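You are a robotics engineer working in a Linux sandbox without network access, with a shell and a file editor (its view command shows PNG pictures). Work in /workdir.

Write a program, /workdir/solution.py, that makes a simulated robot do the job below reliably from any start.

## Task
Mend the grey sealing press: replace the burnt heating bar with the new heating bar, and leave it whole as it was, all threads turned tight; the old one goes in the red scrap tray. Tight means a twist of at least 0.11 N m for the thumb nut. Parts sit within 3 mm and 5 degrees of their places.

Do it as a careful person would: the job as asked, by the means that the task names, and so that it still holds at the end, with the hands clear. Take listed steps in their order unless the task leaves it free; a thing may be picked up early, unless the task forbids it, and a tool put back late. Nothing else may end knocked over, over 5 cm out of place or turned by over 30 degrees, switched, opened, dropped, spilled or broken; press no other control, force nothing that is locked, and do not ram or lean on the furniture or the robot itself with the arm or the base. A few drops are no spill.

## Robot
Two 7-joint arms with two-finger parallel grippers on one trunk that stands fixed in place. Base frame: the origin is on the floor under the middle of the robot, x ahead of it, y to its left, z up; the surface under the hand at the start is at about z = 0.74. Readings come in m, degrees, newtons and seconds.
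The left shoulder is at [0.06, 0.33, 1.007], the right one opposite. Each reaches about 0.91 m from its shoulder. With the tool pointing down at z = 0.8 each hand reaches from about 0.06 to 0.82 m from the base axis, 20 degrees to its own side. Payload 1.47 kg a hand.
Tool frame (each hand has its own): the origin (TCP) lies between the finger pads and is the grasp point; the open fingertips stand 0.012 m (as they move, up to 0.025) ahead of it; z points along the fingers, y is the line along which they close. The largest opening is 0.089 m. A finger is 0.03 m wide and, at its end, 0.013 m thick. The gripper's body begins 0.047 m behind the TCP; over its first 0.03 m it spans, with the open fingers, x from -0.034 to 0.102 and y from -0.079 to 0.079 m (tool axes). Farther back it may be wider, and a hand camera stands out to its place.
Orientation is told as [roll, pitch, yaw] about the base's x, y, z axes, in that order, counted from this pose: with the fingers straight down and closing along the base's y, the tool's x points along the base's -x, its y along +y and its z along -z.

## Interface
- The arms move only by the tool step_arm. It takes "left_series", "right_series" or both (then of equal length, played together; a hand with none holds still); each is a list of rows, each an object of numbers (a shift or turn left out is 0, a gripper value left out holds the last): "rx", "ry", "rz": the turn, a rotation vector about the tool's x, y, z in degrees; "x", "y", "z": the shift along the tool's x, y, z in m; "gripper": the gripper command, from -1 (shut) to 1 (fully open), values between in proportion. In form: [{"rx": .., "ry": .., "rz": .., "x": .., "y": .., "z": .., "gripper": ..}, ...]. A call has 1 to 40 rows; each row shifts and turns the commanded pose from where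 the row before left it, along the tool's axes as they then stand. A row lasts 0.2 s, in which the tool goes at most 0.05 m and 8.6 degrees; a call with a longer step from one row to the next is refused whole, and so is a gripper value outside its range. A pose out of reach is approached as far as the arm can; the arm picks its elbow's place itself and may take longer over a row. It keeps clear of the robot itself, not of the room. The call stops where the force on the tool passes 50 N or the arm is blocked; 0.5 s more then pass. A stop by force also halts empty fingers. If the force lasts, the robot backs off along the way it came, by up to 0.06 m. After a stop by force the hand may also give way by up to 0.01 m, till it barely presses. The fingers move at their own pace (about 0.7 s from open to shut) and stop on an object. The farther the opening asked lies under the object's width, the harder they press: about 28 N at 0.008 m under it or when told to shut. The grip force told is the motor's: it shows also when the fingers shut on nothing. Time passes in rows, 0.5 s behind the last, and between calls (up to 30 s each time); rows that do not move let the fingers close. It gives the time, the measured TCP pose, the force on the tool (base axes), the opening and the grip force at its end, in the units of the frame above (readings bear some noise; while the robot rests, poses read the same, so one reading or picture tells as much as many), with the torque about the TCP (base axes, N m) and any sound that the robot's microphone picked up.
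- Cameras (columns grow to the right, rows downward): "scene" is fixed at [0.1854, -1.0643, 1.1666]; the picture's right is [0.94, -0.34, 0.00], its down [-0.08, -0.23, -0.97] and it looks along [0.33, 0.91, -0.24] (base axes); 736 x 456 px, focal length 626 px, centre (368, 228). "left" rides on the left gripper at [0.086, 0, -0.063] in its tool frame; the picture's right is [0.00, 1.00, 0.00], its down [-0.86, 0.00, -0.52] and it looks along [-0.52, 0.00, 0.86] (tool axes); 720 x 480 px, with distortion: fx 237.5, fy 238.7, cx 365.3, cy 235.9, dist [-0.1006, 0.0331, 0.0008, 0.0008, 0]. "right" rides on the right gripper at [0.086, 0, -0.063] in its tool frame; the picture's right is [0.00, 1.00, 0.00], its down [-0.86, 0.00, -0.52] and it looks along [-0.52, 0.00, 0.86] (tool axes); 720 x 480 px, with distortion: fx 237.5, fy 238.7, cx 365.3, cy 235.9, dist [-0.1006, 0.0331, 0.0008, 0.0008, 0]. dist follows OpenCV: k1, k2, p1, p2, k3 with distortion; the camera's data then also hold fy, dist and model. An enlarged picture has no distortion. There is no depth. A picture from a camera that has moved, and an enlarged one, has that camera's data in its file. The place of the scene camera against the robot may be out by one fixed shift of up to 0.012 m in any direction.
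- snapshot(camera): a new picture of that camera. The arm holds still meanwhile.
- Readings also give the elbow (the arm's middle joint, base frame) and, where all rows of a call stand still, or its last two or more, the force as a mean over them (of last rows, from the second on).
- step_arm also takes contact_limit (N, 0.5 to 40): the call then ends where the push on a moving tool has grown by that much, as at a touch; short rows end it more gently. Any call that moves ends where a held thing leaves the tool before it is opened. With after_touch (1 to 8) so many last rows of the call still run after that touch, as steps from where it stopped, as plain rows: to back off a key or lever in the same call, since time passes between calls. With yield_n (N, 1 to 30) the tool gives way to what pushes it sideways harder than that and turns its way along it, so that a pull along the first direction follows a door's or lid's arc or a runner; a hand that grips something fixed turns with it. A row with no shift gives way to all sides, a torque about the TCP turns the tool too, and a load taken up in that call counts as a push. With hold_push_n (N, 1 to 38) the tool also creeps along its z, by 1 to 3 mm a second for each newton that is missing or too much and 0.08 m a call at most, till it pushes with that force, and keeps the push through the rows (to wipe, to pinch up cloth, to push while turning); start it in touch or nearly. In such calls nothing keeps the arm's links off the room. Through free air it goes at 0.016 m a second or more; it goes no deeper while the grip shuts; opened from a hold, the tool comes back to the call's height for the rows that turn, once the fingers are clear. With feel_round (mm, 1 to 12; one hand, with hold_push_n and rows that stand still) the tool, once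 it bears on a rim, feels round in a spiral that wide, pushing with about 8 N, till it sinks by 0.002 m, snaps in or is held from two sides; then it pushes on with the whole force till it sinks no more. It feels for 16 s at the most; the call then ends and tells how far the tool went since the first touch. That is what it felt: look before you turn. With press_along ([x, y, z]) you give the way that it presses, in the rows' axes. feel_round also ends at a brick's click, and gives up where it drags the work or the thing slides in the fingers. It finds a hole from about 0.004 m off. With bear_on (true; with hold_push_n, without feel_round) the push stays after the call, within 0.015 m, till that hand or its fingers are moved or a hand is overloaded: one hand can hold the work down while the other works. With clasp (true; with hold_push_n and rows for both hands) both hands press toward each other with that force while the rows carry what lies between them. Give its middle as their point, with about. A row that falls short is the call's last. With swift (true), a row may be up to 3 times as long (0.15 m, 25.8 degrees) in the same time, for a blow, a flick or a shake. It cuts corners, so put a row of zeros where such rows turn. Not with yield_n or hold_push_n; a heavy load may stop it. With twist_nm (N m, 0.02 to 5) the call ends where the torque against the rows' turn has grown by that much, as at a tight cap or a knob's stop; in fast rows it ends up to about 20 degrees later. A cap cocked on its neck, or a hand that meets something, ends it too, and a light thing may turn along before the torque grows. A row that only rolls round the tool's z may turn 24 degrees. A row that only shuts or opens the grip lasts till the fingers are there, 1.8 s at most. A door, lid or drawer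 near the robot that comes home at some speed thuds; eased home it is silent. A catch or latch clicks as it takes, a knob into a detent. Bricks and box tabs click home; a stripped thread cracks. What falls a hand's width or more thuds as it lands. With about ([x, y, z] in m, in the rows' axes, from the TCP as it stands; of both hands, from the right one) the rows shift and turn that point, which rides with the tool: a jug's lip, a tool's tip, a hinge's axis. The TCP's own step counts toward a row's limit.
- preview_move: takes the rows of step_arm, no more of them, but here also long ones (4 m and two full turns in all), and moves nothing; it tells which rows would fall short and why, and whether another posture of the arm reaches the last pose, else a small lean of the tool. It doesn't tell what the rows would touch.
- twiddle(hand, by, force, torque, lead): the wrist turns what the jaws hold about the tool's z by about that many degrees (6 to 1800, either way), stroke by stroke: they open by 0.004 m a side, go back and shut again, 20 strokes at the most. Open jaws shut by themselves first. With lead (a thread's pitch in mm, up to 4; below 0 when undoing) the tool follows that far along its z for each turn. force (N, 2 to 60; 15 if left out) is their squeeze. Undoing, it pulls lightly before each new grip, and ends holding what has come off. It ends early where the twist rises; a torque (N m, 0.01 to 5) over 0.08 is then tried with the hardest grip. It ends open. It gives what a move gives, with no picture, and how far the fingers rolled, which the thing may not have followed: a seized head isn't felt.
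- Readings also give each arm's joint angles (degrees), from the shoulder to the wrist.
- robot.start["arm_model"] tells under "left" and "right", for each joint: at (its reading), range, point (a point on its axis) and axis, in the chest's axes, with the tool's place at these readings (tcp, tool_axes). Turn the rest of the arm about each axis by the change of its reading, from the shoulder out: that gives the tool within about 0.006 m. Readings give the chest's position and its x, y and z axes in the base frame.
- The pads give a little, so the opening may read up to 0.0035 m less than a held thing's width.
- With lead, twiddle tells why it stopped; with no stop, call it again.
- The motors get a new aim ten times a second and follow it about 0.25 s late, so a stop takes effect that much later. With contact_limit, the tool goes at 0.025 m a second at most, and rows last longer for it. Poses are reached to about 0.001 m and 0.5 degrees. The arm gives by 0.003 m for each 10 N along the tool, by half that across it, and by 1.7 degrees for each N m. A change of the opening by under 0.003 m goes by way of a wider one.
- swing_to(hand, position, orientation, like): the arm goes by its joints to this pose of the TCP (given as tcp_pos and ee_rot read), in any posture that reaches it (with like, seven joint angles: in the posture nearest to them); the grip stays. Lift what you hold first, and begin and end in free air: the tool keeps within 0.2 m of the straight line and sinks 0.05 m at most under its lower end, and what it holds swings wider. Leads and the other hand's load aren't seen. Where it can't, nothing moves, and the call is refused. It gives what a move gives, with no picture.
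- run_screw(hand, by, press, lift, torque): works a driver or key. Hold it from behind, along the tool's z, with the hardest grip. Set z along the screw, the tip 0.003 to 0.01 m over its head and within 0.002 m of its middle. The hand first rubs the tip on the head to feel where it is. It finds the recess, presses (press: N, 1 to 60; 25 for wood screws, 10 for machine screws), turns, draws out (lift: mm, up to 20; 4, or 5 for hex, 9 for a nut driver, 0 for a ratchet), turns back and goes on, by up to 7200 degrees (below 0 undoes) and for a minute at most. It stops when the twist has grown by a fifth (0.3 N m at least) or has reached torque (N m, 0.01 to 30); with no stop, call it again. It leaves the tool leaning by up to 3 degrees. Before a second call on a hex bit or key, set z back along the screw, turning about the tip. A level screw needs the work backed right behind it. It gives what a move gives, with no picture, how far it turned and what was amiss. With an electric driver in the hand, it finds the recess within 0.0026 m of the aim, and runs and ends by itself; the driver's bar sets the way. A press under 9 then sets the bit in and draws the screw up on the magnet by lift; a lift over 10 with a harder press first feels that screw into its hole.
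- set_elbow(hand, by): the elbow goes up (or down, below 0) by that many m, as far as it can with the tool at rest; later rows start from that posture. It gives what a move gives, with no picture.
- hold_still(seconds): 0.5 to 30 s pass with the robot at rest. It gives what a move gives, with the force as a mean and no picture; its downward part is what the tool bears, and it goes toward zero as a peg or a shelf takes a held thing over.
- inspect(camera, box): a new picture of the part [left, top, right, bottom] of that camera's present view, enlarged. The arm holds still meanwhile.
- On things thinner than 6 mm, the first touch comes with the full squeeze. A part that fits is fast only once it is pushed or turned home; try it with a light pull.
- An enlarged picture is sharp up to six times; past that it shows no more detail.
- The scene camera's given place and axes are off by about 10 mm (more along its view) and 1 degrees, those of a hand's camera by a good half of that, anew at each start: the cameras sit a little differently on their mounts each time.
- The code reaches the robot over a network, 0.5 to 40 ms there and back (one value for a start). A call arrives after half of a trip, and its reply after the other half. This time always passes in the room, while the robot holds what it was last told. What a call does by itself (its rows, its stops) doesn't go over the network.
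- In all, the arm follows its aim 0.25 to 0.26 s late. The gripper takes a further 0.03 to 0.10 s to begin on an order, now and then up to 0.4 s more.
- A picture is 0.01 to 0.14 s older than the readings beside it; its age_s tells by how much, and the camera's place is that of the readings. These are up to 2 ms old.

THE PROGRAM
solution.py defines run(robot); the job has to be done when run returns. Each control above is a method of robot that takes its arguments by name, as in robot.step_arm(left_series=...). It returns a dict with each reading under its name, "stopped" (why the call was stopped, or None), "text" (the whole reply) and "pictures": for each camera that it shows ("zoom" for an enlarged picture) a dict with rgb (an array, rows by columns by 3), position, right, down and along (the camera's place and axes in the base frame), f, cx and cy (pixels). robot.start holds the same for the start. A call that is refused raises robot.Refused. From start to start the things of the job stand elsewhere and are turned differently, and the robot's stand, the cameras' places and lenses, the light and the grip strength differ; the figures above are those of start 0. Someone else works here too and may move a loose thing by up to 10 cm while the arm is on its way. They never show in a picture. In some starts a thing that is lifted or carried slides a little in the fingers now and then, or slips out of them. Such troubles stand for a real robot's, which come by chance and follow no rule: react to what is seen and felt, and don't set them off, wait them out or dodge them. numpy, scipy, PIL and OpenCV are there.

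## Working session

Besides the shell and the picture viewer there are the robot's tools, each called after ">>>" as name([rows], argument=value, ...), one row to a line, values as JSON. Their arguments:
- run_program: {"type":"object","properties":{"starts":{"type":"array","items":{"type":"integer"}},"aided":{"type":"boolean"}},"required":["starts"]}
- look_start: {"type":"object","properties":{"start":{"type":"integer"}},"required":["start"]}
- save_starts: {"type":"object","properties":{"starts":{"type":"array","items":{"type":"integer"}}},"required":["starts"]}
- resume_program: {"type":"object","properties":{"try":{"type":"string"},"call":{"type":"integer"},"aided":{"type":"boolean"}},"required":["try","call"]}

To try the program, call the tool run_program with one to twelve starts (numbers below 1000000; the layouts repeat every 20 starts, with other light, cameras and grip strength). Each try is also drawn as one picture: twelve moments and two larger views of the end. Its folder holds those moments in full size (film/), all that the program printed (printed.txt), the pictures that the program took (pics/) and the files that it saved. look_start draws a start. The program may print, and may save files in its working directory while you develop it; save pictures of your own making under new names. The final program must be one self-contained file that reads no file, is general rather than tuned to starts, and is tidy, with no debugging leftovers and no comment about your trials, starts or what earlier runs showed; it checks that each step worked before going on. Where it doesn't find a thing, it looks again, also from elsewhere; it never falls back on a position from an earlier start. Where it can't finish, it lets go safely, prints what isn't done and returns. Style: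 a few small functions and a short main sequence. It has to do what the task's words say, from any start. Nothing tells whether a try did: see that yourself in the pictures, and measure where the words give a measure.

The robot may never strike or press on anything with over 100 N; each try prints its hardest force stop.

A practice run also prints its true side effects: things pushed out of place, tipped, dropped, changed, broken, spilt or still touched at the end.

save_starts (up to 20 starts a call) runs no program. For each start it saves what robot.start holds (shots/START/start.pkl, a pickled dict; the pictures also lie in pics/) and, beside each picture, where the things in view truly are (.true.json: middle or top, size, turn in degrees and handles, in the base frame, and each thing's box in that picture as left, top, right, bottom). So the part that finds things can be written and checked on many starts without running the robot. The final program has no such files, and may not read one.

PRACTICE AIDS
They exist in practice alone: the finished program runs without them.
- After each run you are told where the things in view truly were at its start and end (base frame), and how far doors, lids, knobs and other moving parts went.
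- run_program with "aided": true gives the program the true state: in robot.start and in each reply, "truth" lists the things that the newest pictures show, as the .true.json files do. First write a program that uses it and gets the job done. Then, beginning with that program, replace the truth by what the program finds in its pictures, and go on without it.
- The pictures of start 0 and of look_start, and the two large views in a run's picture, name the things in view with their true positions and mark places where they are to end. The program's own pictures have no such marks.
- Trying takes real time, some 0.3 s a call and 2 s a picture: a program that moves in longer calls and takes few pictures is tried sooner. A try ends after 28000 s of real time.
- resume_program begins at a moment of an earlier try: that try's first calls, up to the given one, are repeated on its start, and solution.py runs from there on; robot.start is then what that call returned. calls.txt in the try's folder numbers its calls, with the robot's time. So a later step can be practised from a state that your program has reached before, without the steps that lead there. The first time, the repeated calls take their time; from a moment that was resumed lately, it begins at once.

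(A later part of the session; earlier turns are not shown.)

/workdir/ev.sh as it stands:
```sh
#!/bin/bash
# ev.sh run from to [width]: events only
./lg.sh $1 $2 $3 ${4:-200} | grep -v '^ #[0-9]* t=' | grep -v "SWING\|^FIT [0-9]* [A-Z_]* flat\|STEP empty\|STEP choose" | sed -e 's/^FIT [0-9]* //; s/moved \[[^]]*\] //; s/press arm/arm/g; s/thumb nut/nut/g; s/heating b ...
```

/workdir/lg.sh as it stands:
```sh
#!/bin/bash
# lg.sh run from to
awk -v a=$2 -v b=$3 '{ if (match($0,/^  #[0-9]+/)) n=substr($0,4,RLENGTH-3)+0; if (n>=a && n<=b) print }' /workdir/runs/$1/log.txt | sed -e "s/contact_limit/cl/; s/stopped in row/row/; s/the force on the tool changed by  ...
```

>>> run_program(starts=[202,205,206,209,210,211,213,215,216,217,218,219], aided=true)

```text
start 202: the program ran to its end; ended at 1236 s after 839 calls; force stops 0; side effects: none; picture: runs/028_start202/film.png
truly, at the start (base frame, m): grey press body middle [0.614, -0.05, 0.789], turned -105.0 degrees; new heating bar middle [0.47, 0.267, 0.756], turned -112.0 degrees; cloth cover middle [0.613, -0.07, 0.798], turned -105.0 degrees; press arm middle [0.617, -0.056, 0.827], turned -105.0 degrees; thumb nut middle [0.643, 0.042, 0.803], turned -105.0 degrees; thumb nut middle [0.582, -0.182, 0.803], turned -105.0 degrees; scrap tray top [0.46, -0.033, 0.744], turned -87.0 degrees; red checked tea towel middle [0.643, -0.467, 0.759]; green t-shirt middle [0.406, -0.485, 0.762]; red scrap tray middle [0.46, -0.033, 0.751], turned -87.0 degrees; card rest middle [0.47, 0.267, 0.746], turned -112.0 degrees; yellow sample cone middle [0.437, 0.415, 0.806], turned -90.0 degrees; blue sample cone middle [0.513, 0.415, 0.806], turned -90.0 degrees; red sample cone middle [0.589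, 0.415, 0.806], turned -90.0 degrees
truly, at the end (base frame, m): grey press body middle [0.613, -0.049, 0.789], turned -105.0 degrees; new heating bar middle [0.611, -0.069, 0.796], turned -105.0 degrees; cloth cover middle [0.611, -0.069, 0.798], turned -105.0 degrees; press arm middle [0.615, -0.055, 0.827], turned -105.0 degrees; thumb nut middle [0.642, 0.042, 0.803], turned -84.0 degrees; thumb nut middle [0.581, -0.182, 0.803], turned -76.0 degrees; burnt heating bar middle [0.461, -0.034, 0.748], turned -87.0 degrees; scrap tray top [0.46, -0.033, 0.744], turned -87.0 degrees; yellow sample cone middle [0.437, 0.415, 0.806], turned -90.0 degrees; blue sample cone middle [0.513, 0.415, 0.806], turned -90.0 degrees; green t-shirt middle [0.406, -0.485, 0.762]; toothpick pot middle [0.426, 0.57, 0.769], turned -90.0 degrees; red sample cone middle [0.589, 0.415, 0.806], turned -90.0 degrees; cone carrier middle [0.551, 0.415, 0.782], turned -90.0 degrees; card rest middle [0.47, 0.267, 0.746], turned -112.0 degrees; green sample cone middle [0.665, 0.415, 0.806], turned -90.0 degrees
[#484] the fingers missed the thumb nut; trying again
[#836] The press is mended, and the burnt bar is in the scrap tray.

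start 205: the program ran to its end; ended at 1246 s after 919 calls; force stops 0; side effects: none; picture: runs/028_start205/film.png
truly, at the start (base frame, m): grey press body middle [0.61, 0.11, 0.789], turned -75.0 degrees; new heating bar middle [0.449, 0.296, 0.756], turned -111.0 degrees; cloth cover middle [0.619, 0.091, 0.798], turned -75.0 degrees; press arm middle [0.615, 0.106, 0.827], turned -75.0 degrees; thumb nut middle [0.589, 0.203, 0.803], turned -75.0 degrees; thumb nut middle [0.65, -0.021, 0.803], turned -75.0 degrees; scrap tray top [0.436, -0.017, 0.744], turned -101.0 degrees; card rest middle [0.449, 0.296, 0.746], turned -111.0 degrees; yellow sample cone middle [0.437, 0.465, 0.806], turned -90.0 degrees; blue sample cone middle [0.513, 0.465, 0.806], turned -90.0 degrees; red scrap tray middle [0.436, -0.017, 0.751], turned -101.0 degrees; red sample cone middle [0.589, 0.465, 0.806], turned -90.0 degrees; cone carrier middle [0.551, 0.465, 0.782], turned -90.0 degrees; green sample cone middle [0.665, 0.465, 0.806], turned -90.0 degrees
truly, at the end (base frame, m): grey press body middle [0.609, 0.11, 0.789], turned -75.0 degrees; new heating bar middle [0.618, 0.091, 0.796], turned -75.0 degrees; cloth cover middle [0.619, 0.091, 0.798], turned -75.0 degrees; press arm middle [0.614, 0.106, 0.827], turned -75.0 degrees; thumb nut middle [0.588, 0.203, 0.803], turned -53.0 degrees; thumb nut middle [0.649, -0.02, 0.803], turned -103.0 degrees; burnt heating bar middle [0.435, -0.016, 0.748], turned -101.0 degrees; scrap tray top [0.436, -0.017, 0.744], turned -101.0 degrees; yellow sample cone middle [0.437, 0.465, 0.806], turned -90.0 degrees; blue sample cone middle [0.513, 0.465, 0.806], turned -90.0 degrees; green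 t-shirt middle [0.406, -0.435, 0.762]; red sample cone middle [0.589, 0.465, 0.806], turned -90.0 degrees; cone carrier middle [0.551, 0.465, 0.782], turned -90.0 degrees; toothpick pot middle [0.426, 0.62, 0.769], turned -90.0 degrees; card rest middle [0.449, 0.296, 0.746], turned -111.0 degrees; green sample cone middle [0.665, 0.465, 0.806], turned -90.0 degrees
[#469] the fingers met something on their way down; trying again
[#916] The press is mended, and the burnt bar is in the scrap tray.

start 206: the program ran to its end; ended at 1550 s after 1138 calls; force stops 0; side effects: none; picture: runs/028_start206/film.png
truly, at the start (base frame, m): grey press body middle [0.608, 0.064, 0.789], turned -93.0 degrees; new heating bar middle [0.493, 0.186, 0.756], turned -89.0 degrees; cloth cover middle [0.611, 0.044, 0.798], turned -93.0 degrees; press arm middle [0.612, 0.059, 0.827], turned -93.0 degrees; thumb nut middle [0.617, 0.16, 0.803], turned -93.0 degrees; thumb nut middle [0.606, -0.072, 0.803], turned -93.0 degrees; scrap tray top [0.486, -0.091, 0.744], turned -88.0 degrees; card rest middle [0.493, 0.186, 0.746], turned -89.0 degrees; yellow sample cone middle [0.487, 0.415, 0.806], turned -90.0 degrees; red scrap tray middle [0.486, -0.091, 0.751], turned -88.0 degrees; blue sample cone middle [0.563, 0.415, 0.806], turned -90.0 degrees; red sample cone middle [0.639, 0.415, 0.806], turned -90.0 degrees; cone carrier middle [0.601, 0.415, 0.782], turned -90.0 degrees; green sample cone middle [0.715, 0.415, 0.806], turned -90.0 degrees
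truly, at the end (base frame, m): grey press body middle [0.608, 0.064, 0.789], turned -92.0 degrees; new heating bar middle [0.494, 0.187, 0.756], turned -89.0 degrees; cloth cover middle [0.66, -0.155, 0.746], turned -23.0 degrees; press arm middle [0.59, -0.311, 0.762], turned -5.0 degrees; thumb nut middle [0.449, 0.1, 0.748], turned -48.0 degrees; thumb nut middle [0.587, -0.192, 0.748], turned -52.0 degrees; burnt heating bar middle [0.611, 0.044, 0.796], turned -92.0 degrees; scrap tray top [0.486, -0.091, 0.744], turned -88.0 degrees; yellow sample cone middle [0.487, 0.415, 0.806], turned -90.0 degrees; blue sample cone middle [0.563, 0.415, 0.806], turned -90.0 degrees; green t-shirt middle [0.456, -0.485, 0.762]; toothpick pot middle [0.476, 0.57, 0.769], turned -90.0 degrees; red sample cone middle [0.639, 0.415, 0.806], turned -90.0 degrees; cone carrier middle [0.601, 0.415, 0.782], turned -90.0 degrees; green sample cone middle [0.715, 0.415, 0.806], turned -90.0 degrees; card rest middle [0.494, 0.187, 0.746], turned -89.0 degrees
[#439] the cloth cover is not in its place; trying again
[#614] the cloth cover is not in its place; trying again
[#789] the cloth cover is not in its place; trying again
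[#963] the cloth cover is not in its place; trying again
[#1067] the cloth cover slipped out of the right hand; trying again
[#1135] The press is not mended: the right hand fell short: out of reach.

start 209: the program ran to its end; ended at 1137 s after 813 calls; force stops 0; side effects: none; picture: runs/028_start209/film.png
truly, at the start (base frame, m): grey press body middle [0.625, 0.0, 0.789], turned -72.0 degrees; new heating bar middle [0.46, 0.223, 0.756], turned -79.0 degrees; cloth cover middle [0.635, -0.018, 0.798], turned -72.0 degrees; press arm middle [0.631, -0.004, 0.827], turned -72.0 degrees; thumb nut middle [0.599, 0.092, 0.803], turned -72.0 degrees; thumb nut middle [0.672, -0.128, 0.803], turned -72.0 degrees; scrap tray top [0.464, -0.042, 0.744], turned -91.0 degrees; card rest middle [0.46, 0.223, 0.746], turned -79.0 degrees; yellow sample cone middle [0.437, 0.415, 0.806], turned -90.0 degrees; blue sample cone middle [0.513, 0.415, 0.806], turned -90.0 degrees; red sample cone middle [0.589, 0.415, 0.806], turned -90.0 degrees; red scrap tray middle [0.464, -0.042, 0.751], turned -91.0 degrees; cone carrier middle [0.551, 0.415, 0.782], turned -90.0 degrees; green sample cone middle [0.665, 0.415, 0.806], turned -90.0 degrees; green t-shirt middle [0.406, -0.485, 0.762]
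truly, at the end (base frame, m): grey press body middle [0.625, 0.0, 0.789], turned -72.0 degrees; new heating bar middle [0.635, -0.017, 0.796], turned -72.0 degrees; cloth cover middle [0.635, -0.017, 0.798], turned -72.0 degrees; press arm middle [0.631, -0.003, 0.827], turned -72.0 degrees; thumb nut middle [0.599, 0.093, 0.803], turned -50.0 degrees; thumb nut middle [0.672, -0.128, 0.803], turned -159.0 degrees; burnt heating bar middle [0.465, -0.043, 0.748], turned -91.0 degrees; scrap tray top [0.464, -0.042, 0.744], turned -91.0 degrees; yellow sample cone middle [0.437, 0.415, 0.806], turned -90.0 degrees; blue sample cone middle [0.513, 0.415, 0.806], turned -90.0 degrees; green t-shirt middle [0.406, -0.485, 0.762]; toothpick pot middle [0.426, 0.57, 0.769], turned -90.0 degrees; red sample cone middle [0.589, 0.415, 0.806], turned -90.0 degrees; cone carrier middle [0.551, 0.415, 0.782], turned -90.0 degrees; green sample cone middle [0.665, 0.415, 0.806], turned -90.0 degrees; card rest middle [0.46, 0.223, 0.746], turned -79.0 degrees
[#372] the new heating bar slipped out of the left hand; trying again
[#810] The press is mended, and the burnt bar is in the scrap tray.

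start 210: the program ran to its end; ended at 1098 s after 784 calls; force stops 0; side effects: none; picture: runs/028_start210/film.png
truly, at the start (base frame, m): grey press body middle [0.541, -0.009, 0.789], turned -88.0 degrees; new heating bar middle [0.378, 0.194, 0.756], turned -103.0 degrees; cloth cover middle [0.545, -0.029, 0.798], turned -88.0 degrees; press arm middle [0.545, -0.014, 0.827], turned -88.0 degrees; thumb nut middle [0.542, 0.087, 0.803], turned -88.0 degrees; thumb nut middle [0.548, -0.145, 0.803], turned -88.0 degrees; scrap tray top [0.399, -0.106, 0.744], turned -82.0 degrees; yellow sample cone middle [0.387, 0.365, 0.806], turned -90.0 degrees; blue sample cone middle [0.463, 0.365, 0.806], turned -90.0 degrees; red sample cone middle [0.539, 0.365, 0.806], turned -90.0 degrees; card rest middle [0.378, 0.194, 0.746], turned -103.0 degrees; cone carrier middle [0.501, 0.365, 0.782], turned -90.0 degrees; green sample cone middle [0.615, 0.365, 0.806], turned -90.0 degrees; red scrap tray middle [0.399, -0.106, 0.751], turned -82.0 degrees; toothpick pot middle [0.376, 0.52, 0.769], turned -90.0 degrees
truly, at the end (base frame, m): grey press body middle [0.539, -0.01, 0.789], turned -88.0 degrees; new heating bar middle [0.544, -0.03, 0.796], turned -88.0 degrees; cloth cover middle [0.545, -0.03, 0.798], turned -88.0 degrees; press arm middle [0.544, -0.015, 0.827], turned -88.0 degrees; thumb nut middle [0.54, 0.086, 0.803], turned -57.0 degrees; thumb nut middle [0.548, -0.146, 0.803], turned -80.0 degrees; burnt heating bar middle [0.399, -0.106, 0.748], turned -82.0 degrees; scrap tray top [0.399, -0.106, 0.744], turned -82.0 degrees; yellow sample cone middle [0.387, 0.365, 0.806], turned -90.0 degrees; blue sample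 cone middle [0.463, 0.365, 0.806], turned -90.0 degrees; toothpick pot middle [0.376, 0.52, 0.769], turned -90.0 degrees; red sample cone middle [0.539, 0.365, 0.806], turned -90.0 degrees; green t-shirt middle [0.356, -0.535, 0.762]; cone carrier middle [0.501, 0.365, 0.782], turned -90.0 degrees; green sample cone middle [0.615, 0.365, 0.806], turned -90.0 degrees; stand plinth middle [0.537, 0.58, 0.752], turned -90.0 degrees
[#781] The press is mended, and the burnt bar is in the scrap tray.

start 211: the program ran to its end; ended at 1111 s after 767 calls; force stops 0; side effects: none; picture: runs/028_start211/film.png
truly, at the start (base frame, m): grey press body middle [0.576, -0.085, 0.789], turned -74.0 degrees; new heating bar middle [0.4, 0.204, 0.756], turned -69.0 degrees; cloth cover middle [0.586, -0.103, 0.798], turned -74.0 degrees; press arm middle [0.581, -0.089, 0.827], turned -74.0 degrees; thumb nut middle [0.553, 0.008, 0.803], turned -74.0 degrees; thumb nut middle [0.618, -0.214, 0.803], turned -74.0 degrees; scrap tray top [0.388, -0.113, 0.744], turned -96.0 degrees; red scrap tray middle [0.388, -0.113, 0.751], turned -96.0 degrees; card rest middle [0.4, 0.204, 0.746], turned -69.0 degrees; yellow sample cone middle [0.387, 0.365, 0.806], turned -90.0 degrees; blue sample cone middle [0.463, 0.365, 0.806], turned -90.0 degrees; red sample cone middle [0.539, 0.365, 0.806], turned -90.0 degrees; cone carrier middle [0.501, 0.365, 0.782], turned -90.0 degrees; green t-shirt middle [0.356, -0.535, 0.762]; green sample cone middle [0.615, 0.365, 0.806], turned -90.0 degrees; red checked tea towel middle [0.593, -0.517, 0.759]
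truly, at the end (base frame, m): grey press body middle [0.576, -0.084, 0.789], turned -74.0 degrees; new heating bar middle [0.586, -0.102, 0.796], turned -74.0 degrees; cloth cover middle [0.586, -0.103, 0.798], turned -74.0 degrees; press arm middle [0.581, -0.088, 0.827], turned -74.0 degrees; thumb nut middle [0.553, 0.009, 0.803], turned -53.0 degrees; thumb nut middle [0.618, -0.214, 0.803], turned -41.0 degrees; burnt heating bar middle [0.388, -0.113, 0.748], turned -97.0 degrees; scrap tray top [0.388, -0.113, 0.744], turned -96.0 degrees; yellow sample cone middle [0.387, 0.365, 0.806], turned -90.0 degrees; blue sample cone middle [0.463, 0.365, 0.806], turned -90.0 degrees; toothpick pot middle [0.376, 0.52, 0.769], turned -90.0 degrees; red sample cone middle [0.539, 0.365, 0.806], turned -90.0 degrees; green t-shirt middle [0.356, -0.535, 0.762]; cone carrier middle [0.501, 0.365, 0.782], turned -90.0 degrees; green sample cone middle [0.615, 0.365, 0.806], turned -90.0 degrees; stand plinth middle [0.537, 0.58, 0.752], turned -90.0 degrees
[#764] The press is mended, and the burnt bar is in the scrap tray.

start 213: the program ran to its end; ended at 1151 s after 803 calls; force stops 0; side effects: none; picture: runs/028_start213/film.png
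truly, at the start (base frame, m): grey press body middle [0.618, -0.053, 0.789], turned -97.0 degrees; new heating bar middle [0.523, 0.215, 0.756], turned -125.0 degrees; cloth cover middle [0.619, -0.074, 0.798], turned -97.0 degrees; press arm middle [0.621, -0.059, 0.827], turned -97.0 degrees; thumb nut middle [0.634, 0.041, 0.803], turned -97.0 degrees; thumb nut middle [0.605, -0.189, 0.803], turned -97.0 degrees; scrap tray top [0.437, -0.089, 0.744], turned -89.0 degrees; red scrap tray middle [0.437, -0.089, 0.751], turned -89.0 degrees; yellow sample cone middle [0.437, 0.365, 0.806], turned -90.0 degrees; blue sample cone middle [0.513, 0.365, 0.806], turned -90.0 degrees; card rest middle [0.523, 0.215, 0.746], turned -125.0 degrees; red sample cone middle [0.589, 0.365, 0.806], turned -90.0 degrees; cone carrier middle [0.551, 0.365, 0.782], turned -90.0 degrees; green sample cone middle [0.665, 0.365, 0.806], turned -90.0 degrees; green t-shirt middle [0.406, -0.535, 0.762]
truly, at the end (base frame, m): grey press body middle [0.618, -0.054, 0.789], turned -97.0 degrees; new heating bar middle [0.62, -0.074, 0.796], turned -97.0 degrees; cloth cover middle [0.62, -0.074, 0.798], turned -97.0 degrees; press arm middle [0.622, -0.06, 0.827], turned -97.0 degrees; thumb nut middle [0.634, 0.041, 0.803], turned -60.0 degrees; thumb nut middle [0.605, -0.189, 0.803], turned -157.0 degrees; burnt heating bar middle [0.437, -0.089, 0.748], turned -89.0 degrees; scrap tray top [0.437, -0.089, 0.744], turned -89.0 degrees; yellow sample cone middle [0.437, 0.365, 0.806], turned -90.0 degrees; blue sample cone middle [0.513, 0.365, 0.806], turned -90.0 degrees; toothpick pot middle [0.426, 0.52, 0.769], turned -90.0 degrees; green t-shirt middle [0.406, -0.535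, 0.762]; red sample cone middle [0.589, 0.365, 0.806], turned -90.0 degrees; cone carrier middle [0.551, 0.365, 0.782], turned -90.0 degrees; green sample cone middle [0.665, 0.365, 0.806], turned -90.0 degrees; stand plinth middle [0.587, 0.58, 0.752], turned -90.0 degrees
[#800] The press is mended, and the burnt bar is in the scrap tray.

start 215: the program ran to its end; ended at 1075 s after 790 calls; force stops 0; side effects: none; picture: runs/028_start215/film.png
truly, at the start (base frame, m): grey press body middle [0.535, 0.07, 0.789], turned -98.0 degrees; new heating bar middle [0.358, 0.16, 0.756], turned -80.0 degrees; cloth cover middle [0.536, 0.05, 0.798], turned -98.0 degrees; press arm middle [0.538, 0.065, 0.827], turned -98.0 degrees; thumb nut middle [0.553, 0.165, 0.803], turned -98.0 degrees; thumb nut middle [0.52, -0.065, 0.803], turned -98.0 degrees; scrap tray top [0.385, -0.085, 0.744], turned -87.0 degrees; yellow sample cone middle [0.387, 0.365, 0.806], turned -90.0 degrees; blue sample cone middle [0.463, 0.365, 0.806], turned -90.0 degrees; red sample cone middle [0.539, 0.365, 0.806], turned -90.0 degrees; red scrap tray middle [0.385, -0.085, 0.751], turned -87.0 degrees; cone carrier middle [0.501, 0.365, 0.782], turned -90.0 degrees; card rest middle [0.358, 0.16, 0.746], turned -80.0 degrees; green sample cone middle [0.615, 0.365, 0.806], turned -90.0 degrees; toothpick pot middle [0.376, 0.52, 0.769], turned -90.0 degrees; leaflet middle [0.759, -0.06, 0.873], turned -88.0 degrees
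truly, at the end (base frame, m): grey press body middle [0.534, 0.07, 0.789], turned -98.0 degrees; new heating bar middle [0.535, 0.049, 0.796], turned -98.0 degrees; cloth cover middle [0.536, 0.05, 0.798], turned -98.0 degrees; press arm middle [0.538, 0.065, 0.827], turned -98.0 degrees; thumb nut middle [0.552, 0.164, 0.803], turned -30.0 degrees; thumb nut middle [0.519, -0.065, 0.803], turned -79.0 degrees; burnt heating bar middle [0.385, -0.086, 0.748], turned -88.0 degrees; scrap tray top [0.385, -0.085, 0.744], turned -87.0 degrees; yellow sample cone middle [0.387, 0.365, 0.806], turned -90.0 degrees; blue sample cone middle [0.463, 0.365, 0.806], turned -90.0 degrees; toothpick pot middle [0.376, 0.52, 0.769], turned -90.0 degrees; red sample cone middle [0.539, 0.365, 0.806], turned -90.0 degrees; green t-shirt middle [0.356, -0.535, 0.762]; cone carrier middle [0.501, 0.365, 0.782], turned -90.0 degrees; green sample cone middle [0.615, 0.365, 0.806], turned -90.0 degrees; stand plinth middle [0.537, 0.58, 0.752], turned -90.0 degrees
[#787] The press is mended, and the burnt bar is in the scrap tray.

start 216: the program ran to its end; ended at 1157 s after 835 calls; force stops 0; side effects: none; picture: runs/028_start216/film.png
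truly, at the start (base frame, m): grey press body middle [0.551, -0.082, 0.789], turned -73.0 degrees; new heating bar middle [0.371, 0.13, 0.756], turned -101.0 degrees; cloth cover middle [0.561, -0.1, 0.798], turned -73.0 degrees; press arm middle [0.557, -0.085, 0.827], turned -73.0 degrees; thumb nut middle [0.526, 0.011, 0.803], turned -73.0 degrees; thumb nut middle [0.596, -0.21, 0.803], turned -73.0 degrees; scrap tray top [0.381, -0.155, 0.744], turned -90.0 degrees; yellow sample cone middle [0.387, 0.315, 0.806], turned -90.0 degrees; card rest middle [0.371, 0.13, 0.746], turned -101.0 degrees; red scrap tray middle [0.381, -0.155, 0.751], turned -90.0 degrees; blue sample cone middle [0.463, 0.315, 0.806], turned -90.0 degrees; red sample cone middle [0.539, 0.315, 0.806], turned -90.0 degrees; cone carrier middle [0.501, 0.315, 0.782], turned -90.0 degrees; green sample cone middle [0.615, 0.315, 0.806], turned -90.0 degrees
truly, at the end (base frame, m): grey press body middle [0.552, -0.083, 0.789], turned -73.0 degrees; new heating bar middle [0.561, -0.1, 0.796], turned -72.0 degrees; cloth cover middle [0.561, -0.1, 0.798], turned -72.0 degrees; press arm middle [0.557, -0.086, 0.827], turned -72.0 degrees; thumb nut middle [0.596, -0.211, 0.803], turned -120.0 degrees; burnt heating bar middle [0.381, -0.156, 0.748], turned -90.0 degrees; scrap tray top [0.381, -0.155, 0.744], turned -90.0 degrees; yellow sample cone middle [0.387, 0.315, 0.806], turned -90.0 degrees; blue sample cone middle [0.463, 0.315, 0.806], turned -90.0 degrees; toothpick pot middle [0.376, 0.47, 0.769], turned -90.0 degrees; red sample cone middle [0.539, 0.315, 0.806], turned -90.0 degrees; green t-shirt middle [0.356, -0.585, 0.762]; cone carrier middle [0.501, 0.315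, 0.782], turned -90.0 degrees; stand plinth middle [0.537, 0.53, 0.752], turned -90.0 degrees; green sample cone middle [0.615, 0.315, 0.806], turned -90.0 degrees; red checked tea towel middle [0.593, -0.567, 0.759]
[#607] the thumb nut slipped out of the left hand; trying again
[#832] The press is mended, and the burnt bar is in the scrap tray.

start 217: the program ran to its end; ended at 1227 s after 836 calls; force stops 0; side effects: none; picture: runs/028_start217/film.png
truly, at the start (base frame, m): grey press body middle [0.62, -0.036, 0.789], turned -87.0 degrees; new heating bar middle [0.393, 0.1, 0.756], turned -84.0 degrees; cloth cover middle [0.625, -0.056, 0.798], turned -87.0 degrees; press arm middle [0.624, -0.041, 0.827], turned -87.0 degrees; thumb nut middle [0.619, 0.06, 0.803], turned -87.0 degrees; thumb nut middle [0.631, -0.172, 0.803], turned -87.0 degrees; scrap tray top [0.496, -0.097, 0.744], turned 91.0 degrees; red scrap tray middle [0.496, -0.097, 0.751], turned 91.0 degrees; card rest middle [0.393, 0.1, 0.746], turned -84.0 degrees; yellow sample cone middle [0.387, 0.365, 0.806], turned -90.0 degrees; blue sample cone middle [0.463, 0.365, 0.806], turned -90.0 degrees; red sample cone middle [0.539, 0.365, 0.806], turned -90.0 degrees; cone carrier middle [0.501, 0.365, 0.782], turned -90.0 degrees; green t-shirt middle [0.356, -0.535, 0.762]; green sample cone middle [0.615, 0.365, 0.806], turned -90.0 degrees; red checked tea towel middle [0.593, -0.517, 0.759]
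truly, at the end (base frame, m): grey press body middle [0.619, -0.035, 0.789], turned -87.0 degrees; new heating bar middle [0.624, -0.055, 0.796], turned -87.0 degrees; cloth cover middle [0.624, -0.054, 0.798], turned -87.0 degrees; press arm middle [0.624, -0.04, 0.827], turned -87.0 degrees; thumb nut middle [0.618, 0.061, 0.803], turned -77.0 degrees; thumb nut middle [0.63, -0.171, 0.803], turned -117.0 degrees; burnt heating bar middle [0.497, -0.098, 0.748], turned -89.0 degrees; scrap tray top [0.496, -0.097, 0.744], turned 91.0 degrees; yellow sample cone middle [0.387, 0.365, 0.806], turned -90.0 degrees; blue sample cone middle [0.463, 0.365, 0.806], turned -90.0 degrees; toothpick pot middle [0.376, 0.52, 0.769], turned -90.0 degrees; red sample cone middle [0.539, 0.365, 0.806], turned -90.0 degrees; green t-shirt middle [0.356, -0.535, 0.762]; cone carrier middle [0.501, 0.365, 0.782], turned -90.0 degrees; green sample cone middle [0.615, 0.365, 0.806], turned -90.0 degrees; stand plinth middle [0.537, 0.58, 0.752], turned -90.0 degrees
[#611] the fingers missed the thumb nut; trying again
[#832] The press is mended, and the burnt bar is in the scrap tray.

start 218: the program ran to its end; ended at 1565 s after 1055 calls; force stops 0; side effects: none; picture: runs/028_start218/film.png
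truly, at the start (base frame, m): grey press body middle [0.572, -0.008, 0.789], turned -109.0 degrees; new heating bar middle [0.392, 0.204, 0.756], turned -67.0 degrees; cloth cover middle [0.569, -0.028, 0.798], turned -109.0 degrees; press arm middle [0.574, -0.014, 0.827], turned -109.0 degrees; thumb nut middle [0.606, 0.082, 0.803], turned -109.0 degrees; thumb nut middle [0.532, -0.138, 0.803], turned -109.0 degrees; scrap tray top [0.38, -0.093, 0.744], turned -89.0 degrees; blue sample cone middle [0.463, 0.365, 0.806], turned -90.0 degrees; yellow sample cone middle [0.387, 0.365, 0.806], turned -90.0 degrees; red scrap tray middle [0.38, -0.093, 0.751], turned -89.0 degrees; card rest middle [0.392, 0.204, 0.746], turned -67.0 degrees; red sample cone middle [0.539, 0.365, 0.806], turned -90.0 degrees; cone carrier middle [0.501, 0.365, 0.782], turned -90.0 degrees; green sample cone middle [0.615, 0.365, 0.806], turned -90.0 degrees; green t-shirt middle [0.356, -0.535, 0.762]; toothpick pot middle [0.376, 0.52, 0.769], turned -90.0 degrees
truly, at the end (base frame, m): grey press body middle [0.572, -0.008, 0.789], turned -109.0 degrees; new heating bar middle [0.569, -0.028, 0.796], turned -109.0 degrees; cloth cover middle [0.569, -0.027, 0.798], turned -109.0 degrees; press arm middle [0.575, -0.014, 0.827], turned -109.0 degrees; thumb nut middle [0.608, 0.081, 0.803], turned -170.0 degrees; thumb nut middle [0.531, -0.138, 0.803], turned -158.0 degrees; burnt heating bar middle [0.38, -0.092, 0.748], turned -89.0 degrees; scrap tray top [0.379, -0.093, 0.744], turned -89.0 degrees; yellow sample cone middle [0.387, 0.365, 0.806], turned -90.0 degrees; blue sample cone middle [0.463, 0.365, 0.806], turned -90.0 degrees; toothpick pot middle [0.376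, 0.52, 0.769], turned -90.0 degrees; red sample cone middle [0.539, 0.365, 0.806], turned -90.0 degrees; green t-shirt middle [0.356, -0.535, 0.762]; cone carrier middle [0.501, 0.365, 0.782], turned -90.0 degrees; green sample cone middle [0.615, 0.365, 0.806], turned -90.0 degrees; stand plinth middle [0.537, 0.58, 0.752], turned -90.0 degrees
[#250] the fingers missed the thumb nut; trying again
[#396] the cloth cover slipped out of the right hand; trying again
[#845] the fingers missed the thumb nut; trying again
[#1052] The press is mended, and the burnt bar is in the scrap tray.

start 219: the program ran to its end; ended at 1059 s after 775 calls; force stops 0; side effects: none; picture: runs/028_start219/film.png
truly, at the start (base frame, m): grey press body middle [0.591, 0.019, 0.789], turned -74.0 degrees; new heating bar middle [0.407, 0.139, 0.756], turned -62.0 degrees; cloth cover middle [0.601, 0.001, 0.798], turned -74.0 degrees; press arm middle [0.597, 0.016, 0.827], turned -74.0 degrees; thumb nut middle [0.568, 0.113, 0.803], turned -74.0 degrees; thumb nut middle [0.633, -0.11, 0.803], turned -74.0 degrees; scrap tray top [0.404, -0.126, 0.744], turned -103.0 degrees; yellow sample cone middle [0.387, 0.365, 0.806], turned -90.0 degrees; blue sample cone middle [0.463, 0.365, 0.806], turned -90.0 degrees; card rest middle [0.407, 0.139, 0.746], turned -62.0 degrees; red sample cone middle [0.539, 0.365, 0.806], turned -90.0 degrees; cone carrier middle [0.501, 0.365, 0.782], turned -90.0 degrees; green sample cone middle [0.615, 0.365, 0.806], turned -90.0 degrees; red scrap tray middle [0.404, -0.126, 0.751], turned -103.0 degrees; toothpick pot middle [0.376, 0.52, 0.769], turned -90.0 degrees
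truly, at the end (base frame, m): grey press body middle [0.591, 0.019, 0.789], turned -73.0 degrees; new heating bar middle [0.6, 0.002, 0.796], turned -73.0 degrees; cloth cover middle [0.6, 0.002, 0.798], turned -73.0 degrees; press arm middle [0.595, 0.015, 0.827], turned -73.0 degrees; thumb nut middle [0.567, 0.112, 0.803], turned 31.0 degrees; thumb nut middle [0.634, -0.11, 0.803], turned -86.0 degrees; burnt heating bar middle [0.405, -0.126, 0.748], turned -104.0 degrees; scrap tray top [0.404, -0.126, 0.744], turned -103.0 degrees; yellow sample cone middle [0.387, 0.365, 0.806], turned -90.0 degrees; blue sample cone middle [0.463, 0.365, 0.806], turned -90.0 degrees; toothpick pot middle [0.376, 0.52, 0.769], turned -90.0 degrees; red sample cone middle [0.539, 0.365, 0.806], turned -90.0 degrees; green t-shirt middle [0.356, -0.535, 0.762]; cone carrier middle [0.501, 0.365, 0.782], turned -90.0 degrees; green sample cone middle [0.615, 0.365, 0.806], turned -90.0 degrees; stand plinth middle [0.537, 0.58, 0.752], turned -90.0 degrees
[#772] The press is mended, and the burnt bar is in the scrap tray.
```

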